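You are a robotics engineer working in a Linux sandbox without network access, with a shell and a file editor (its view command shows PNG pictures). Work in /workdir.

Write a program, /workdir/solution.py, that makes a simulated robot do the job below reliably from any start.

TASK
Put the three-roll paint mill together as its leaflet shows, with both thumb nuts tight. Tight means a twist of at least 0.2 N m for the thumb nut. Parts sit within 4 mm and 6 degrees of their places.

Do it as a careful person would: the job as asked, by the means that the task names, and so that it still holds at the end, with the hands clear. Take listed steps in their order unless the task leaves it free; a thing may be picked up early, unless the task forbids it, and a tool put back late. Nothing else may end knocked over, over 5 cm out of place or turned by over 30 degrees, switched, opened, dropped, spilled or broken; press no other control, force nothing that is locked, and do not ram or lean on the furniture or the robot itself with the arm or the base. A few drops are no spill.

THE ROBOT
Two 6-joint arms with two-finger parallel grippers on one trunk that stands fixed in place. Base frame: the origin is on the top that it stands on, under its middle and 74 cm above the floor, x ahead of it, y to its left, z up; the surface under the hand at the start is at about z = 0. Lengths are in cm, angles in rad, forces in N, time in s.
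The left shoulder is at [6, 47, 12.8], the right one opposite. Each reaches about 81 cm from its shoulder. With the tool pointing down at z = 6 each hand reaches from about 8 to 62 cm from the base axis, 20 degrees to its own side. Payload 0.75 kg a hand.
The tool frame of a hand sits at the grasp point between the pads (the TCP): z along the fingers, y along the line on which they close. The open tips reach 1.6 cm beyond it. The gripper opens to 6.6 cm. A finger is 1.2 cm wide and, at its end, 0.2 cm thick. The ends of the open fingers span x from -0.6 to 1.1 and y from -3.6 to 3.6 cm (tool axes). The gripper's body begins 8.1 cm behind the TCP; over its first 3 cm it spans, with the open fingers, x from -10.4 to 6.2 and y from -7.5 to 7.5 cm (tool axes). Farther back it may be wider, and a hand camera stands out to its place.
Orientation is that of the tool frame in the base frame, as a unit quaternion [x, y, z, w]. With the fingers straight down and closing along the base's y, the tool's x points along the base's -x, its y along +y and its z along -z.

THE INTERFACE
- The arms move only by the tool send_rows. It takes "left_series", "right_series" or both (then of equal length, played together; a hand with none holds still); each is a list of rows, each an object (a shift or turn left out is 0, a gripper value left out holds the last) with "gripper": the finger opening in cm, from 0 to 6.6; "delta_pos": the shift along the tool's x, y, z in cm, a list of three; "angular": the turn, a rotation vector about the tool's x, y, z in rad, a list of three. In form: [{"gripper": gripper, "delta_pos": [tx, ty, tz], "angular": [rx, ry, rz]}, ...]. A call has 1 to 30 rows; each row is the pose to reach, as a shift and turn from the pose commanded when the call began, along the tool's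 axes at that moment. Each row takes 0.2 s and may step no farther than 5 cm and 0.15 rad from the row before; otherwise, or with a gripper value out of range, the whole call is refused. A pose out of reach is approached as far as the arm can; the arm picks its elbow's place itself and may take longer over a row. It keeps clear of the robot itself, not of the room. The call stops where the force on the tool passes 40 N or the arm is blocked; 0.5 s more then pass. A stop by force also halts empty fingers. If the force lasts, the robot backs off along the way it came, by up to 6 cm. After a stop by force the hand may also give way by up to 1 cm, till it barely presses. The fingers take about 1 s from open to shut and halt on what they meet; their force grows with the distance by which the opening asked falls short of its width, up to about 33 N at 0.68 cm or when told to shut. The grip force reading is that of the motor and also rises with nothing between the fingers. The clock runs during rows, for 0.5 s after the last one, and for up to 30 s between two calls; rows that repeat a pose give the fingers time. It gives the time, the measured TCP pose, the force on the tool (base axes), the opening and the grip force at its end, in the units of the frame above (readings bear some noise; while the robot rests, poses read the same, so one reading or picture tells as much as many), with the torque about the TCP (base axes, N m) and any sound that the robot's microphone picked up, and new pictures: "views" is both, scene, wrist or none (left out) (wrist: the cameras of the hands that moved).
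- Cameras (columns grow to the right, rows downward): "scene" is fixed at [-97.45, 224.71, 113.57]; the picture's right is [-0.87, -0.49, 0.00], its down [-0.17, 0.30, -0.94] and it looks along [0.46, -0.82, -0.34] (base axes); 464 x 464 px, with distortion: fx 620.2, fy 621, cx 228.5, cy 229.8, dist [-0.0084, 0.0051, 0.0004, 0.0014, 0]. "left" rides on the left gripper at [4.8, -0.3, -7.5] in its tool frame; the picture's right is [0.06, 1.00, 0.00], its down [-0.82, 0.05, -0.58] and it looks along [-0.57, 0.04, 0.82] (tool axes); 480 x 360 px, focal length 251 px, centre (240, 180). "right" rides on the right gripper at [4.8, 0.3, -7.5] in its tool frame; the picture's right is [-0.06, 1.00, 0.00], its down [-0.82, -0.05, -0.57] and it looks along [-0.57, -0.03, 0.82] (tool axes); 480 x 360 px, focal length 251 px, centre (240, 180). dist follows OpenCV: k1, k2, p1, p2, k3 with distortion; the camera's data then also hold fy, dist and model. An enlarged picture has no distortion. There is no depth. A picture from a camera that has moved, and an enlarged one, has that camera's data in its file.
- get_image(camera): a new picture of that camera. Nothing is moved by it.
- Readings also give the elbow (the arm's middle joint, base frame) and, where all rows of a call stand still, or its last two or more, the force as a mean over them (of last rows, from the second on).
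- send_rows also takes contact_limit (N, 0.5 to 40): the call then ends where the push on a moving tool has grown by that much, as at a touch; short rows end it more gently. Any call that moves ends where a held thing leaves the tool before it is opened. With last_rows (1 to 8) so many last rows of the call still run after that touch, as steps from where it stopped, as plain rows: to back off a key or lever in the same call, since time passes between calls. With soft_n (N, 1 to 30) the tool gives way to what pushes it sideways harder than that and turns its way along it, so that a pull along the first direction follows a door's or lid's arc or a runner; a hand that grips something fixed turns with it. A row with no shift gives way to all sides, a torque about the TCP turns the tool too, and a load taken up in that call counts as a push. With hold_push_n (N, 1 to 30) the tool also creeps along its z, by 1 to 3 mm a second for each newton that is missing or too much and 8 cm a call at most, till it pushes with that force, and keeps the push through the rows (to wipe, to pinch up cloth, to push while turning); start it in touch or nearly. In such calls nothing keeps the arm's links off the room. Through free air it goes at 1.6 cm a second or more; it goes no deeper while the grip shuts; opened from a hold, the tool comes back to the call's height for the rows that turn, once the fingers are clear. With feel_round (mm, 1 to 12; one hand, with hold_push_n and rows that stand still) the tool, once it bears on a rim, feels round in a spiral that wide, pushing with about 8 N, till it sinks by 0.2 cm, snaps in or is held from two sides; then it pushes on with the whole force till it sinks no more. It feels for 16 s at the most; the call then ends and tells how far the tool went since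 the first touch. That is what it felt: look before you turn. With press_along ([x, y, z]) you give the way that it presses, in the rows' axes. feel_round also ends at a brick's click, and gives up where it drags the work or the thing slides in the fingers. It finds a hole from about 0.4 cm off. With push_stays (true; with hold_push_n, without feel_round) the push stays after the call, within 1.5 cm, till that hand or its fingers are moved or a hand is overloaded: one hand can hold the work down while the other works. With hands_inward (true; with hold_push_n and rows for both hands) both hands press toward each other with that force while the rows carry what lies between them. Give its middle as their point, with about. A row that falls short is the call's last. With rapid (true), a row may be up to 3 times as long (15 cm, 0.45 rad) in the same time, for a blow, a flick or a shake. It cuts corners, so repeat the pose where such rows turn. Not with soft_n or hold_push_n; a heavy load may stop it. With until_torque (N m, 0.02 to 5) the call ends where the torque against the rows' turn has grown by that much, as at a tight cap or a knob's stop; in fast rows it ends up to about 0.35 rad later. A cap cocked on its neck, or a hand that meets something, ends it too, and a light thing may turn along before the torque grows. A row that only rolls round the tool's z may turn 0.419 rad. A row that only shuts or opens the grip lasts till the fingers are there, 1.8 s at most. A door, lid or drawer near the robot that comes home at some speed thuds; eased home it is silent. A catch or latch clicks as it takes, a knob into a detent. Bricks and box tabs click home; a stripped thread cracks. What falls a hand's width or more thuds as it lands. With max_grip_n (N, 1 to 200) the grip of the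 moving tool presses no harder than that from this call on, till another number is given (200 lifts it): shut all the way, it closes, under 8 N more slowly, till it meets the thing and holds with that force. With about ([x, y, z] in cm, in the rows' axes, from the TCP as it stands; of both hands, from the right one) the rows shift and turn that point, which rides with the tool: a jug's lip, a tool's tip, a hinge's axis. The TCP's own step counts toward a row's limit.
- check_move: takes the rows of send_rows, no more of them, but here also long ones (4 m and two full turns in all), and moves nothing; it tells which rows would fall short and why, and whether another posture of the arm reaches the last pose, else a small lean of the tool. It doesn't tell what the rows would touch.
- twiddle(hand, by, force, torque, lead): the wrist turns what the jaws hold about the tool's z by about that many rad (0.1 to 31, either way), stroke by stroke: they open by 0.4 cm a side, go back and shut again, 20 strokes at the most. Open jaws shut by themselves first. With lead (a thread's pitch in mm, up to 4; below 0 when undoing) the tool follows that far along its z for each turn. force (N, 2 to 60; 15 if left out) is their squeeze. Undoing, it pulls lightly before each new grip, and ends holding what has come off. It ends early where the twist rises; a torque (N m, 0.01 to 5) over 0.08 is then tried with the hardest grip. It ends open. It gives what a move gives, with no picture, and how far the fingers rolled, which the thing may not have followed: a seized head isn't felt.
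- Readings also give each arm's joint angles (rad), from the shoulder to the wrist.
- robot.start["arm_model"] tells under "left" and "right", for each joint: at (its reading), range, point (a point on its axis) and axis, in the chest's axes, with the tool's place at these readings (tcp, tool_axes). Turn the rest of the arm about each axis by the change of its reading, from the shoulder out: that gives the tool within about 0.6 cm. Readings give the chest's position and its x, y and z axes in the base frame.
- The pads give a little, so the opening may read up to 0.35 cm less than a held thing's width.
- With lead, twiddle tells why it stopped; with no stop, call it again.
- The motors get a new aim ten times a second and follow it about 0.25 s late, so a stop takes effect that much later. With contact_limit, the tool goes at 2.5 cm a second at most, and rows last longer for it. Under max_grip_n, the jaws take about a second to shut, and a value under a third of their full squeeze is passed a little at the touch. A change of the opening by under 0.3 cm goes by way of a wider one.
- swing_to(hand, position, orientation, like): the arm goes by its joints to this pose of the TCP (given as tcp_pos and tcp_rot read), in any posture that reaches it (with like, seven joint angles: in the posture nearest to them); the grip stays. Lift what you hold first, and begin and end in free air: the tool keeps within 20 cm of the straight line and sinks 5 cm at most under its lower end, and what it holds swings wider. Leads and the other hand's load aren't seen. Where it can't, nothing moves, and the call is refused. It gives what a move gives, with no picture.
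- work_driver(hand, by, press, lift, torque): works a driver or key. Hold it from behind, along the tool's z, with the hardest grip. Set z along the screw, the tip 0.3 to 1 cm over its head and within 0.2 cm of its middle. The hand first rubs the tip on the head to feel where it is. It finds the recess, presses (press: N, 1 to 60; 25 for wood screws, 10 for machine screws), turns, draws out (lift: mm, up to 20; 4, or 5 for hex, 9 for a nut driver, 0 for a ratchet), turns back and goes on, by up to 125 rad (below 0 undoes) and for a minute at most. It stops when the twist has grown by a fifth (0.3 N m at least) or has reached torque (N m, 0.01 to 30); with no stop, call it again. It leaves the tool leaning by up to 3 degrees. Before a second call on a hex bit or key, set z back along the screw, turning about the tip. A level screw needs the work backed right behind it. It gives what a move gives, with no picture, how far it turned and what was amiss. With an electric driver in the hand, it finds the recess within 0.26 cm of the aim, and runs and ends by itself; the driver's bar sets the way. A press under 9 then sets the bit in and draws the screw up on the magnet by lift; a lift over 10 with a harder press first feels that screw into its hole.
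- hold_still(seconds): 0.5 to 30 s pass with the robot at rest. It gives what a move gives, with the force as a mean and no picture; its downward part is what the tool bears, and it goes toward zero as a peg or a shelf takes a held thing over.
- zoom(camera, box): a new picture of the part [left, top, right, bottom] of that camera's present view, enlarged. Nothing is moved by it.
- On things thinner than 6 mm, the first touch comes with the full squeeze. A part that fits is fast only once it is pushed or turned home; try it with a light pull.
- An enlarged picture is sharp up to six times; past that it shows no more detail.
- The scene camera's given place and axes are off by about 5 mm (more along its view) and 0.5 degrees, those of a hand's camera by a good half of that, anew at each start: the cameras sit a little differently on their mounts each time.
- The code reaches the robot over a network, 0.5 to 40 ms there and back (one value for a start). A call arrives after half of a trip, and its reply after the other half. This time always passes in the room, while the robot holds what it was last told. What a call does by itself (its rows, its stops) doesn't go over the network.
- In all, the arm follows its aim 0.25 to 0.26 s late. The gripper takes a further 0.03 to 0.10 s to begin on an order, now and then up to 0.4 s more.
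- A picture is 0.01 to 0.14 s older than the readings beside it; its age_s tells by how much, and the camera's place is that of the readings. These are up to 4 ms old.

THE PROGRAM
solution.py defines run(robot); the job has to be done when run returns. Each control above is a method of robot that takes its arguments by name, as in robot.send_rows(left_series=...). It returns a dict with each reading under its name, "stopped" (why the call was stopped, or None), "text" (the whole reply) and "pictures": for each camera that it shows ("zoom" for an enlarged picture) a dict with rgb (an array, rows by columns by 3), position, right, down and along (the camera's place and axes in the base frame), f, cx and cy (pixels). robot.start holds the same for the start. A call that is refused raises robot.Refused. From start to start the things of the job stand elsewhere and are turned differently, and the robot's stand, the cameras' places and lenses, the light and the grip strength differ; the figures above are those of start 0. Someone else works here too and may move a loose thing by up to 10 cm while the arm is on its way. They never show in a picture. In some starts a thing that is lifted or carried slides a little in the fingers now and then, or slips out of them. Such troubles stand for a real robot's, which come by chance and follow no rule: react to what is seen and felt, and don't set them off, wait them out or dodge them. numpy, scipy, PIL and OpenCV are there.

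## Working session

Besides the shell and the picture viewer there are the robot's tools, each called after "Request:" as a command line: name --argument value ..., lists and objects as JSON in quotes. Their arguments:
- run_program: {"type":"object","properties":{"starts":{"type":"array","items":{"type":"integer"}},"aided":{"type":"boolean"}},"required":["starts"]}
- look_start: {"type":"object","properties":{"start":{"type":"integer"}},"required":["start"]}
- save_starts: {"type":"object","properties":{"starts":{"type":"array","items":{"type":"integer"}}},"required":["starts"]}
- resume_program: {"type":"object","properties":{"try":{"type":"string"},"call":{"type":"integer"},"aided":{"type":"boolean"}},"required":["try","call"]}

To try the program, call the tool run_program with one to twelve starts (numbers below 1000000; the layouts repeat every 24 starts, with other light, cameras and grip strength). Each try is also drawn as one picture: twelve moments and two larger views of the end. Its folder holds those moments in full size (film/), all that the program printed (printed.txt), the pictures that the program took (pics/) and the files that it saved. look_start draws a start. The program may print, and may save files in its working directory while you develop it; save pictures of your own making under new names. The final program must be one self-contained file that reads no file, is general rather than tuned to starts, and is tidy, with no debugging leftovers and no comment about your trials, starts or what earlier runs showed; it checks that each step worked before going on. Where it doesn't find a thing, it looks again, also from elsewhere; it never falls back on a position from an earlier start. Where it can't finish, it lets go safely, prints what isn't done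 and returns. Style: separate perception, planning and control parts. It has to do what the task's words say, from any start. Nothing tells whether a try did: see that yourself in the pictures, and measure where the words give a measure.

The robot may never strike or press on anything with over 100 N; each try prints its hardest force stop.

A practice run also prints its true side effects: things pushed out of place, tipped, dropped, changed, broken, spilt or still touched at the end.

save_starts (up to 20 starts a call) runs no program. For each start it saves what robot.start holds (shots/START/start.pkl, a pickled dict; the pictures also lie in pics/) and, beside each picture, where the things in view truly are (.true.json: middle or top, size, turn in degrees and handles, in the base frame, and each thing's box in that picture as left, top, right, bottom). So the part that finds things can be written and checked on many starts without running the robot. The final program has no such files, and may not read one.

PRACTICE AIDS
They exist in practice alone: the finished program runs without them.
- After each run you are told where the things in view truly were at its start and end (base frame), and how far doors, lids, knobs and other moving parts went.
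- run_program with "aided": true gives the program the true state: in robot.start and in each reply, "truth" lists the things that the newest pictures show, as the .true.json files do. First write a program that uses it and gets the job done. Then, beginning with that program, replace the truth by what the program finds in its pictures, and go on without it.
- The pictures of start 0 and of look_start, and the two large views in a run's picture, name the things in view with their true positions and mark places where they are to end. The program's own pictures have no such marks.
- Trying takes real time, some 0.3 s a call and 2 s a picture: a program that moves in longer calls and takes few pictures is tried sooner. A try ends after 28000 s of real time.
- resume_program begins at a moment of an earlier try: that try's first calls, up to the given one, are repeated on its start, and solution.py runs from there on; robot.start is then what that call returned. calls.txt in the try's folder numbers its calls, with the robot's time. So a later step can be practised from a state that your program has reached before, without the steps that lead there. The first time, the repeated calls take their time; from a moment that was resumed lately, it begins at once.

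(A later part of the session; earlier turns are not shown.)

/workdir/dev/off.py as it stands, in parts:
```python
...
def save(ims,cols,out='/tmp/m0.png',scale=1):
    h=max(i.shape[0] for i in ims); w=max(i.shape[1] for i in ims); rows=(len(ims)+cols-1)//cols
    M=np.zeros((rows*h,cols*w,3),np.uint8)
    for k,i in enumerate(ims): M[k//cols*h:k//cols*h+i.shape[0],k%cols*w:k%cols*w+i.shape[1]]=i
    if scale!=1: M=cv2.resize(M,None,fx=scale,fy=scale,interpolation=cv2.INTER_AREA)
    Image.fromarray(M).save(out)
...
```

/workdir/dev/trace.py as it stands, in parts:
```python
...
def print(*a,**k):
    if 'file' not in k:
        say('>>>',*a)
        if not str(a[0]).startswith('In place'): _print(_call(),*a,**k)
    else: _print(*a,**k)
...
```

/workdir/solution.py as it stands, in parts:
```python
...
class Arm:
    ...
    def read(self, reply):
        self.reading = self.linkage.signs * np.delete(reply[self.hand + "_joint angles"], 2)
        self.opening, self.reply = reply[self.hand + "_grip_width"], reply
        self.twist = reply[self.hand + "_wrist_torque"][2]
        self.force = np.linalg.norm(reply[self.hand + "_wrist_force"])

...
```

Request:
run_program --starts '[7007,7008,7009,7010,7011,7012]'

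```text
start 7007: the program ran to its end; ended at 1388 s after 857 calls; force stops 0; side effects: none; picture: runs/074_start7007/film.png
truly, at the start (base frame, cm): two-gear roll middle [34.9, 17.5, 3.4], turned -90.0 degrees; brass-gear roll middle [13.5, 5.6, 2.3], turned -74.0 degrees; black-gear roll middle [52.7, -5.5, 2.0], turned -74.0 degrees; bearing comb middle [13.9, -11.5, 1.9], turned 20.0 degrees; bearing comb middle [18.7, -27.0, 1.9], turned -162.0 degrees; steel hopper middle [47.6, -24.7, 2.0], turned 96.0 degrees; steel apron chute middle [50.2, -41.2, 0.9], turned -5.0 degrees; roll mill crank middle [33.4, -34.0, 5.1], turned 90.0 degrees; thumb nut middle [21.3, -43.3, 0.8], turned -151.0 degrees; thumb nut middle [28.8, -40.0, 0.8], turned -146.0 degrees; steel barrel middle [33.4, 40.5, 3.1], turned -90.0 degrees; leaflet middle [59.8, 53.0, 13.3], turned -90.0 degrees; piston middle [32.4, 32.5, 4.1], turned -90.0 degrees; brass screw cap middle [24.4, 41.0, 0.8], turned 90.0 degrees; palm knob middle [23.9, 34.0, 1.2], turned 90.0 degrees; tube socket middle [40.9, 72.0, 2.1], turned -90.0 degrees
truly, at the end (base frame, cm): two-gear roll middle [33.4, -3.9, 7.3], turned -90.0 degrees; brass-gear roll middle [37.6, -4.6, 7.3], turned -90.0 degrees; black-gear roll middle [29.2, -3.4, 7.3], turned -90.0 degrees; bearing comb middle [33.4, 1.6, 9.8], turned -90.0 degrees; bearing comb middle [33.4, -9.6, 9.8], turned -90.0 degrees; steel hopper middle [35.6, -4.1, 11.5], turned -90.0 degrees; steel apron chute middle [23.4, -3.9, 4.9], turned -90.0 degrees; roll mill crank middle [41.4, -15.3, 5.1], turned 81.0 degrees; thumb nut middle [31.3, -9.6, 11.3], turned 56.0 degrees; thumb nut middle [31.3, 1.6, 11.3], turned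 -61.0 degrees; steel barrel middle [33.4, 40.5, 3.1], turned -90.0 degrees; brass screw cap middle [24.4, 41.0, 0.8], turned 90.0 degrees; piston middle [32.4, 32.5, 4.1], turned -90.0 degrees; palm knob middle [23.9, 34.0, 1.2], turned 90.0 degrees; leaflet middle [59.8, 53.0, 13.3], turned -90.0 degrees; brass nozzle middle [23.9, 69.2, 2.9], turned -90.0 degrees
In place: two-gear roll
In place: brass-gear roll
In place: black-gear roll
In place: bearing comb
In place: bearing comb
In place: thumb nut
In place: thumb nut
In place: hopper
In place: apron chute
In place: crank
The mill is put together and both nuts are tight.

start 7008: the program ran to its end; ended at 1446 s after 885 calls; force stops 0; side effects: none; picture: runs/074_start7008/film.png
truly, at the start (base frame, cm): two-gear roll middle [34.9, 17.5, 3.4], turned -90.0 degrees; brass-gear roll middle [16.3, 6.5, 2.3], turned -59.0 degrees; black-gear roll middle [20.3, 23.2, 2.0], turned -116.0 degrees; bearing comb middle [14.8, -24.5, 1.9], turned -96.0 degrees; bearing comb middle [46.4, -25.5, 1.9], turned -5.0 degrees; steel hopper middle [33.6, -22.6, 2.0], turned -108.0 degrees; steel apron chute middle [45.0, -43.0, 0.9], turned 86.0 degrees; roll mill crank middle [33.4, -34.0, 5.1], turned 90.0 degrees; thumb nut middle [49.7, -2.7, 0.8], turned 137.0 degrees; thumb nut middle [25.7, -23.3, 0.8], turned 88.0 degrees; piston middle [32.4, 32.5, 4.1], turned -90.0 degrees; palm knob middle [23.9, 34.0, 1.2], turned 90.0 degrees; leaflet middle [64.8, -10.5, 13.3], turned -90.0 degrees; steel barrel middle [33.4, 40.5, 3.1], turned -90.0 degrees; brass screw cap middle [24.4, 41.0, 0.8], turned 90.0 degrees
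truly, at the end (base frame, cm): two-gear roll middle [33.5, -4.0, 7.3], turned -90.0 degrees; brass-gear roll middle [37.5, -4.4, 7.3], turned -90.0 degrees; black-gear roll middle [29.4, -3.6, 7.3], turned -90.0 degrees; bearing comb middle [33.4, -9.6, 9.8], turned -90.0 degrees; bearing comb middle [33.4, 1.6, 9.8], turned -90.0 degrees; steel hopper middle [35.7, -4.0, 11.5], turned 90.0 degrees; steel apron chute middle [23.4, -3.8, 4.9], turned -90.0 degrees; roll mill crank middle [41.4, -15.3, 5.1], turned 79.0 degrees; thumb nut middle [31.3, 1.6, 11.3], turned -135.0 degrees; thumb nut middle [31.3, -9.6, 11.3], turned -29.0 degrees; steel barrel middle [33.4, 40.5, 3.1], turned -90.0 degrees; brass screw cap middle [24.4, 41.0, 0.8], turned 90.0 degrees; piston middle [32.4, 32.5, 4.1], turned -90.0 degrees; palm knob middle [23.9, 34.0, 1.2], turned 90.0 degrees; leaflet middle [59.8, 53.0, 13.3], turned -90.0 degrees; brass nozzle middle [23.9, 69.2, 2.9], turned -90.0 degrees
In place: two-gear roll
In place: brass-gear roll
In place: black-gear roll
In place: bearing comb
In place: bearing comb
In place: thumb nut
In place: thumb nut
In place: hopper
In place: apron chute
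In place: crank
The mill is put together and both nuts are tight.

start 7009: the program ran to its end; ended at 1318 s after 804 calls; force stops 0; side effects: none; picture: runs/074_start7009/film.png
truly, at the start (base frame, cm): two-gear roll middle [34.9, 17.5, 3.4], turned -90.0 degrees; brass-gear roll middle [19.3, 17.3, 2.3], turned -128.0 degrees; black-gear roll middle [42.1, 17.8, 3.4], turned -90.0 degrees; bearing comb middle [20.3, -22.7, 1.9], turned 158.0 degrees; bearing comb middle [16.7, 4.8, 1.9], turned 65.0 degrees; steel hopper middle [35.7, -43.5, 2.0], turned 171.0 degrees; steel apron chute middle [53.7, -36.2, 0.9], turned 120.0 degrees; roll mill crank middle [33.4, -34.0, 5.1], turned 90.0 degrees; thumb nut middle [22.0, -37.4, 0.8], turned 43.0 degrees; thumb nut middle [17.1, -6.7, 0.8], turned -86.0 degrees; leaflet middle [57.7, -3.4, 13.3], turned -88.0 degrees; piston middle [32.4, 32.5, 4.1], turned -90.0 degrees; palm knob middle [23.9, 34.0, 1.2], turned 90.0 degrees; steel barrel middle [33.4, 40.5, 3.1], turned -90.0 degrees
truly, at the end (base frame, cm): two-gear roll middle [33.4, -3.9, 7.3], turned -90.0 degrees; brass-gear roll middle [37.5, -4.5, 7.3], turned -90.0 degrees; black-gear roll middle [29.3, -3.5, 7.3], turned -90.0 degrees; bearing comb middle [33.3, -9.6, 9.8], turned -90.0 degrees; bearing comb middle [33.4, 1.6, 9.8], turned -90.0 degrees; steel hopper middle [35.6, -3.9, 11.5], turned -90.0 degrees; steel apron chute middle [23.4, -4.0, 4.9], turned -90.0 degrees; roll mill crank middle [41.4, -15.2, 5.1], turned 87.0 degrees; thumb nut middle [31.4, -9.6, 11.3], turned 162.0 degrees; thumb nut middle [31.3, 1.6, 11.3], turned 45.0 degrees; steel barrel middle [33.4, 40.5, 3.1], turned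 -90.0 degrees; brass screw cap middle [24.4, 41.0, 0.8], turned 90.0 degrees; piston middle [32.4, 32.5, 4.1], turned -90.0 degrees; palm knob middle [23.9, 34.0, 1.2], turned 90.0 degrees; leaflet middle [59.7, 53.0, 13.3], turned -90.0 degrees
In place: two-gear roll
In place: brass-gear roll
In place: black-gear roll
In place: bearing comb
In place: bearing comb
In place: thumb nut
In place: thumb nut
In place: hopper
In place: apron chute
In place: crank
The mill is put together and both nuts are tight.

start 7010: the program ran to its end; ended at 1385 s after 855 calls; force stops 0; side effects: none; picture: runs/074_start7010/film.png
truly, at the start (base frame, cm): two-gear roll middle [18.5, 6.6, 2.3], turned 95.0 degrees; brass-gear roll middle [50.7, 13.1, 2.3], turned 169.0 degrees; black-gear roll middle [17.1, -8.4, 2.5], turned 7.0 degrees; bearing comb middle [20.2, -57.0, 1.9], turned -118.0 degrees; bearing comb middle [40.2, -49.8, 1.9], turned -146.0 degrees; steel hopper middle [47.8, -26.7, 2.0], turned 64.0 degrees; steel apron chute middle [9.8, -21.8, 0.9], turned -92.0 degrees; roll mill crank middle [33.4, -44.0, 5.1], turned 90.0 degrees; thumb nut middle [22.2, -34.3, 0.8], turned 135.0 degrees; thumb nut middle [39.6, -36.8, 0.8], turned -167.0 degrees; brass nozzle middle [23.9, 59.2, 2.9], turned -90.0 degrees; steel barrel middle [33.4, 30.5, 3.1], turned -90.0 degrees; empty paint tube middle [23.9, 65.2, 4.5], turned -90.0 degrees; yoke middle [33.4, 62.8, 1.6], turned -90.0 degrees; brass screw cap middle [24.4, 31.0, 0.8], turned 90.0 degrees; tube socket middle [40.9, 62.0, 2.1], turned -90.0 degrees
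truly, at the end (base frame, cm): two-gear roll middle [33.5, -13.8, 7.3], turned -90.0 degrees; brass-gear roll middle [37.6, -14.5, 7.3], turned -90.0 degrees; black-gear roll middle [29.3, -13.6, 7.3], turned -90.0 degrees; bearing comb middle [33.4, -19.6, 9.8], turned -90.0 degrees; bearing comb middle [33.4, -8.4, 9.8], turned -90.0 degrees; steel hopper middle [35.7, -13.9, 11.5], turned 90.0 degrees; steel apron chute middle [23.4, -13.7, 4.9], turned -90.0 degrees; roll mill crank middle [41.4, -25.2, 5.1], turned 79.0 degrees; thumb nut middle [31.4, -8.4, 11.3], turned 53.0 degrees; thumb nut middle [31.4, -19.6, 11.3], turned 127.0 degrees; steel barrel middle [33.4, 30.5, 3.1], turned -90.0 degrees; leaflet middle [59.8, 43.0, 13.3], turned -90.0 degrees; brass screw cap middle [24.4, 31.0, 0.8], turned 90.0 degrees; piston middle [32.4, 22.5, 4.1], turned -90.0 degrees; palm knob middle [23.9, 24.0, 1.2], turned 90.0 degrees
In place: two-gear roll
In place: brass-gear roll
In place: black-gear roll
In place: bearing comb
In place: bearing comb
In place: thumb nut
In place: thumb nut
In place: hopper
In place: apron chute
In place: crank
The mill is put together and both nuts are tight.

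start 7011: the program ran to its end; ended at 1593 s after 928 calls; force stops 0; side effects: none; picture: runs/074_start7011/film.png
truly, at the start (base frame, cm): two-gear roll middle [34.9, 17.5, 3.4], turned -90.0 degrees; brass-gear roll middle [19.6, 8.4, 2.3], turned 63.0 degrees; black-gear roll middle [32.9, -5.2, 3.2], turned 166.0 degrees; bearing comb middle [35.6, -20.7, 1.9], turned 9.0 degrees; bearing comb middle [15.9, -27.7, 1.9], turned 70.0 degrees; steel hopper middle [49.0, -26.3, 2.0], turned 120.0 degrees; steel apron chute middle [48.2, -45.5, 0.9], turned -119.0 degrees; roll mill crank middle [33.4, -34.0, 5.1], turned 90.0 degrees; thumb nut middle [17.6, -7.4, 0.8], turned 0.0 degrees; thumb nut middle [21.9, -40.8, 0.8], turned 137.0 degrees; leaflet middle [63.0, 4.5, 13.3], turned -89.0 degrees; piston middle [32.4, 32.5, 4.1], turned -90.0 degrees; palm knob middle [23.9, 34.0, 1.2], turned 90.0 degrees; steel barrel middle [33.4, 40.5, 3.1], turned -90.0 degrees
truly, at the end (base frame, cm): two-gear roll middle [33.4, -4.0, 7.3], turned -90.0 degrees; brass-gear roll middle [37.5, -4.5, 7.3], turned -90.0 degrees; black-gear roll middle [29.4, -3.5, 7.3], turned -90.0 degrees; bearing comb middle [33.4, 1.6, 9.8], turned -90.0 degrees; bearing comb middle [33.4, -9.6, 9.8], turned -90.0 degrees; steel hopper middle [35.7, -3.9, 11.5], turned 90.0 degrees; steel apron chute middle [23.4, -3.8, 4.9], turned -90.0 degrees; roll mill crank middle [41.4, -15.2, 5.1], turned 102.0 degrees; thumb nut middle [31.3, 1.6, 11.3], turned 2.0 degrees; thumb nut middle [31.3, -9.6, 11.3], turned -65.0 degrees; steel barrel middle [33.4, 40.5, 3.1], turned -90.0 degrees; brass screw cap middle [24.4, 41.0, 0.8], turned 90.0 degrees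; piston middle [32.4, 32.5, 4.1], turned -90.0 degrees; palm knob middle [23.9, 34.0, 1.2], turned 90.0 degrees; leaflet middle [59.8, 53.0, 13.3], turned -90.0 degrees
In place: two-gear roll
In place: brass-gear roll
In place: black-gear roll
Trouble: stopped in row 8 (right hand): the held thing left the tool
In place: bearing comb
In place: bearing comb
In place: thumb nut
In place: thumb nut
In place: hopper
In place: apron chute
In place: crank
The mill is put together and both nuts are tight.

start 7012: the program ran to its end; ended at 1336 s after 814 calls; force stops 0; side effects: none; picture: runs/074_start7012/film.png
truly, at the start (base frame, cm): two-gear roll middle [34.9, 12.5, 3.4], turned -90.0 degrees; brass-gear roll middle [20.2, 4.5, 2.3], turned -24.0 degrees; black-gear roll middle [53.2, 6.7, 2.0], turned -96.0 degrees; bearing comb middle [22.1, -44.7, 1.9], turned 179.0 degrees; bearing comb middle [12.3, -11.1, 1.9], turned -62.0 degrees; steel hopper middle [46.9, -9.5, 2.0], turned -104.0 degrees; steel apron chute middle [51.5, -52.0, 0.9], turned -117.0 degrees; roll mill crank middle [33.4, -39.0, 5.1], turned 90.0 degrees; thumb nut middle [14.2, -20.5, 0.8], turned -76.0 degrees; thumb nut middle [26.6, -20.5, 0.8], turned 121.0 degrees; piston middle [32.4, 27.5, 4.1], turned -90.0 degrees; palm knob middle [23.9, 29.0, 1.2], turned 90.0 degrees; steel barrel middle [33.4, 35.5, 3.1], turned -90.0 degrees; leaflet middle [64.0, -11.4, 13.3], turned -92.0 degrees; brass screw cap middle [24.4, 36.0, 0.8], turned 90.0 degrees
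truly, at the end (base frame, cm): two-gear roll middle [33.4, -9.1, 7.3], turned -90.0 degrees; brass-gear roll middle [37.5, -9.5, 7.3], turned -90.0 degrees; black-gear roll middle [29.4, -8.6, 7.3], turned -90.0 degrees; bearing comb middle [33.4, -14.6, 9.8], turned -90.0 degrees; bearing comb middle [33.4, -3.4, 9.8], turned -90.0 degrees; steel hopper middle [35.6, -8.9, 11.5], turned -90.0 degrees; steel apron chute middle [23.4, -8.9, 4.9], turned -90.0 degrees; roll mill crank middle [41.4, -20.3, 5.1], turned 101.0 degrees; thumb nut middle [31.3, -14.6, 11.3], turned 125.0 degrees; thumb nut middle [31.3, -3.4, 11.3], turned -150.0 degrees; steel barrel middle [33.4, 35.5, 3.1], turned -90.0 degrees; brass nozzle middle [23.9, 64.2, 2.9], turned -90.0 degrees; brass screw cap middle [24.4, 36.0, 0.8], turned 90.0 degrees; leaflet middle [59.8, 48.0, 13.3], turned -90.0 degrees; piston middle [32.4, 27.5, 4.1], turned -90.0 degrees; yoke middle [33.4, 67.8, 1.6], turned -90.0 degrees
In place: two-gear roll
In place: brass-gear roll
In place: black-gear roll
In place: bearing comb
In place: bearing comb
In place: thumb nut
In place: thumb nut
In place: hopper
In place: apron chute
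In place: crank
The mill is put together and both nuts are tight.
```

View /tmp/m5008.png

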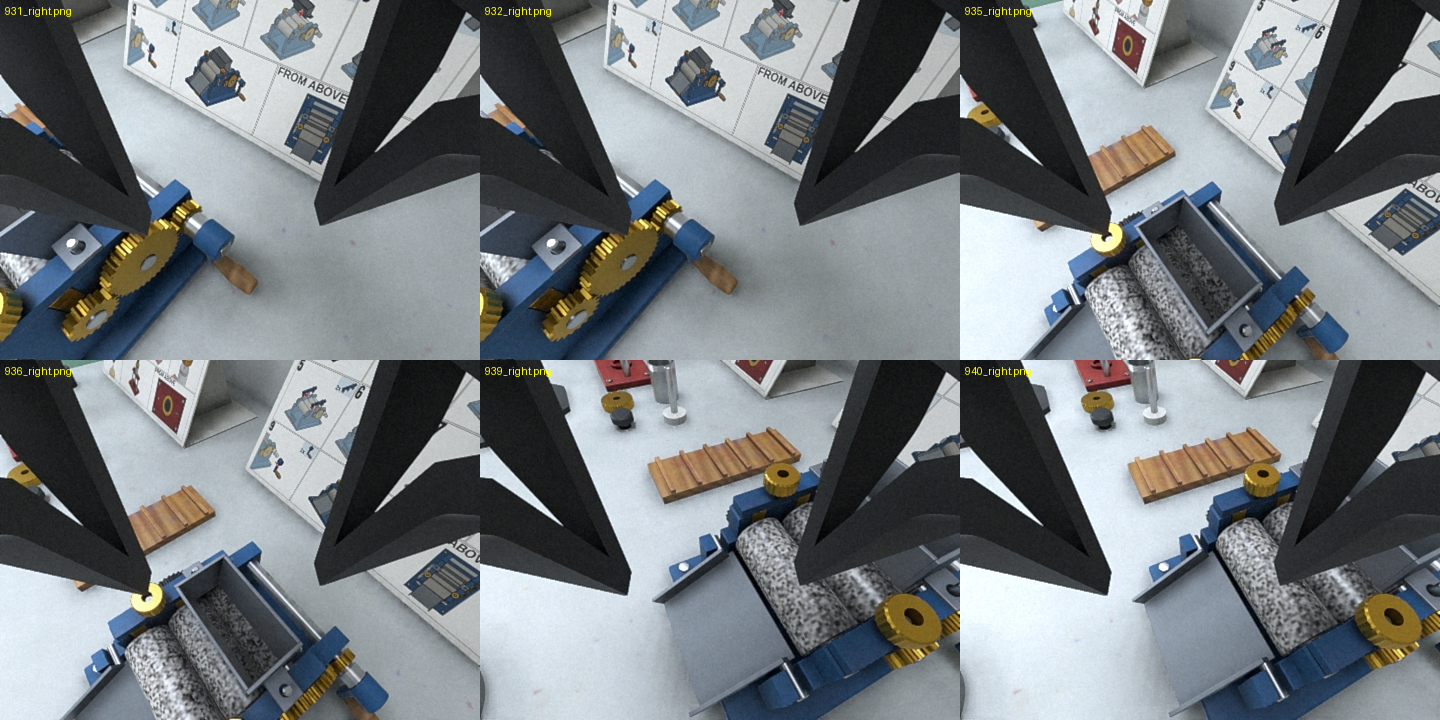

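```bash
cd /workdir; cmp solution.py /tmp/final_v5.py && echo "solution.py = tested v5"; for d in runs/07[34]_*; do cmp -s $d/solution.py solution.py || echo "differs $d"; done; cp solution.py final_v5.bak; grep -n "open(\|truth\|pickle\|start [0-9]\|TODO" solution.py | head; grep -n "^import\|^from" solution.py
grep -n -i "left the tool\|stop" runs/073_start7005/calls.txt runs/074_start7011/calls.txt | head
python3 - <<'E'
import glob,json,os,numpy as np
from PIL import Image, ImageDraw
def sheet(run,lo,hi,out):
    fs=[f for f in sorted(glob.glob(run+'/pics/*_right.png'),key=lambda f:int(os.path.basename(f).split('_')[0])) if lo<=int(os.path.basename(f).split('_')[0])<=hi]
    W=Image.new('RGB',(240*8,180*((len(fs)+7)//8)))
    for i,f in enumerate(fs):
        im=Image.open(f).convert('RGB').rotate(180).resize((240,180)); ImageDraw.Draw(im).text((3,3),os.path.basename(f)[:-10],fill=(255,255,0)); W.paste(im,((i%8)*240,(i//8)*180))
    W.save(out); print(len(fs))
sheet('runs/073_start7005',520,700,'/tmp/s7005.png'); sheet('runs/074_start7011',330,500,'/tmp/s7011.png')
E
```

```text
solution.py = tested v5
11:import collections
12:import contextlib
13:import functools
14:import itertools
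16:import cv2
17:import numpy as np
18:from scipy import ndimage
19:from scipy.spatial import ConvexHull
20:from scipy.spatial.distance import cdist
21:from scipy.spatial.transform import Rotation
23
27
```

View /tmp/s7005.png

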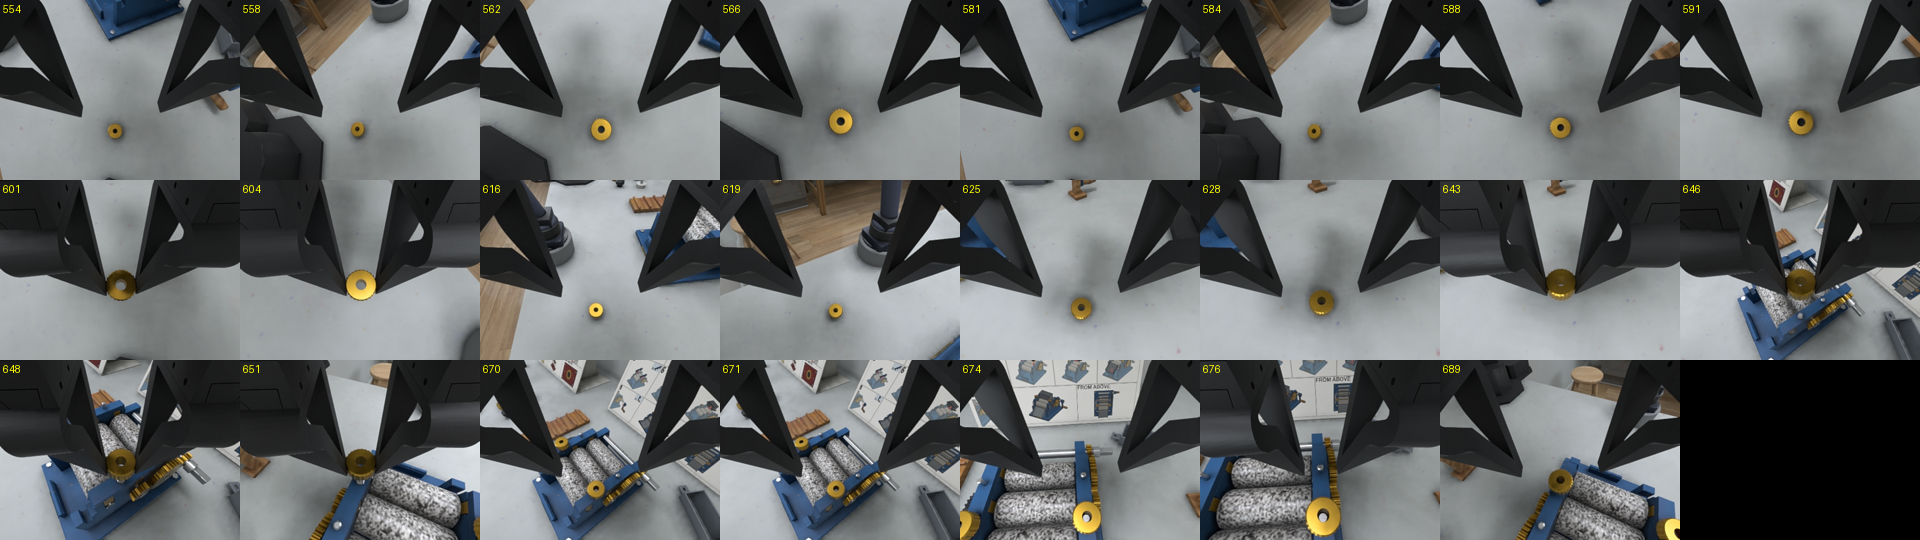

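View /tmp/s7011.png

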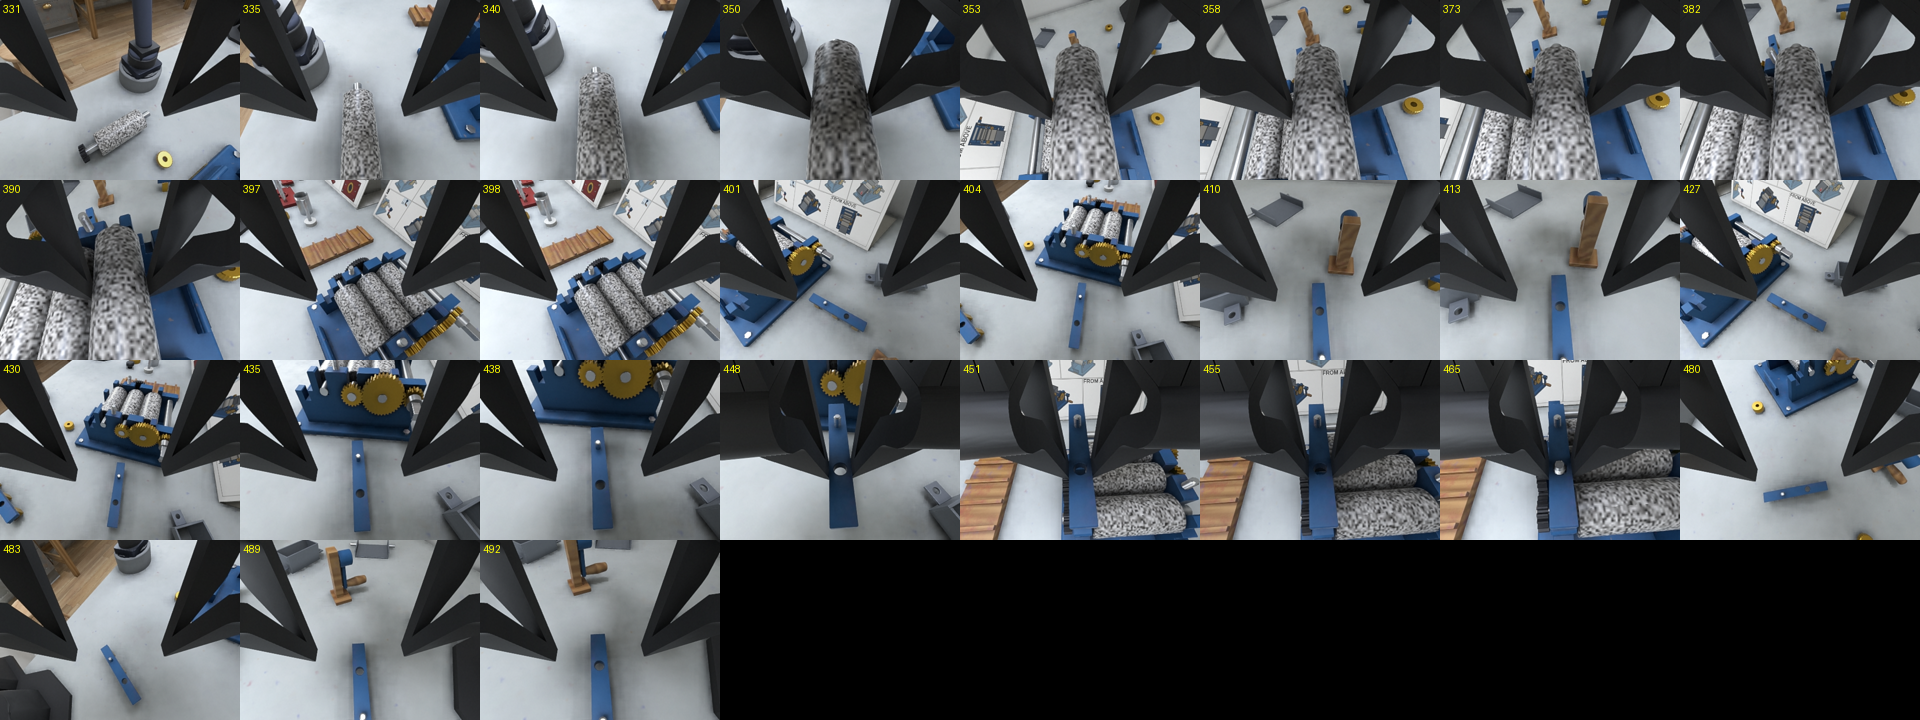

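```bash
cd /workdir && cmp solution.py /tmp/final_v5.py && echo same && python3 -c "import ast;ast.parse(open('solution.py').read());print('parses')" && wc -l solution.py && grep -nE "open\(|pickle|np\.load|imread|imwrite|truth" solution.py | head
```

```text
same
parses
2631 solution.py
```

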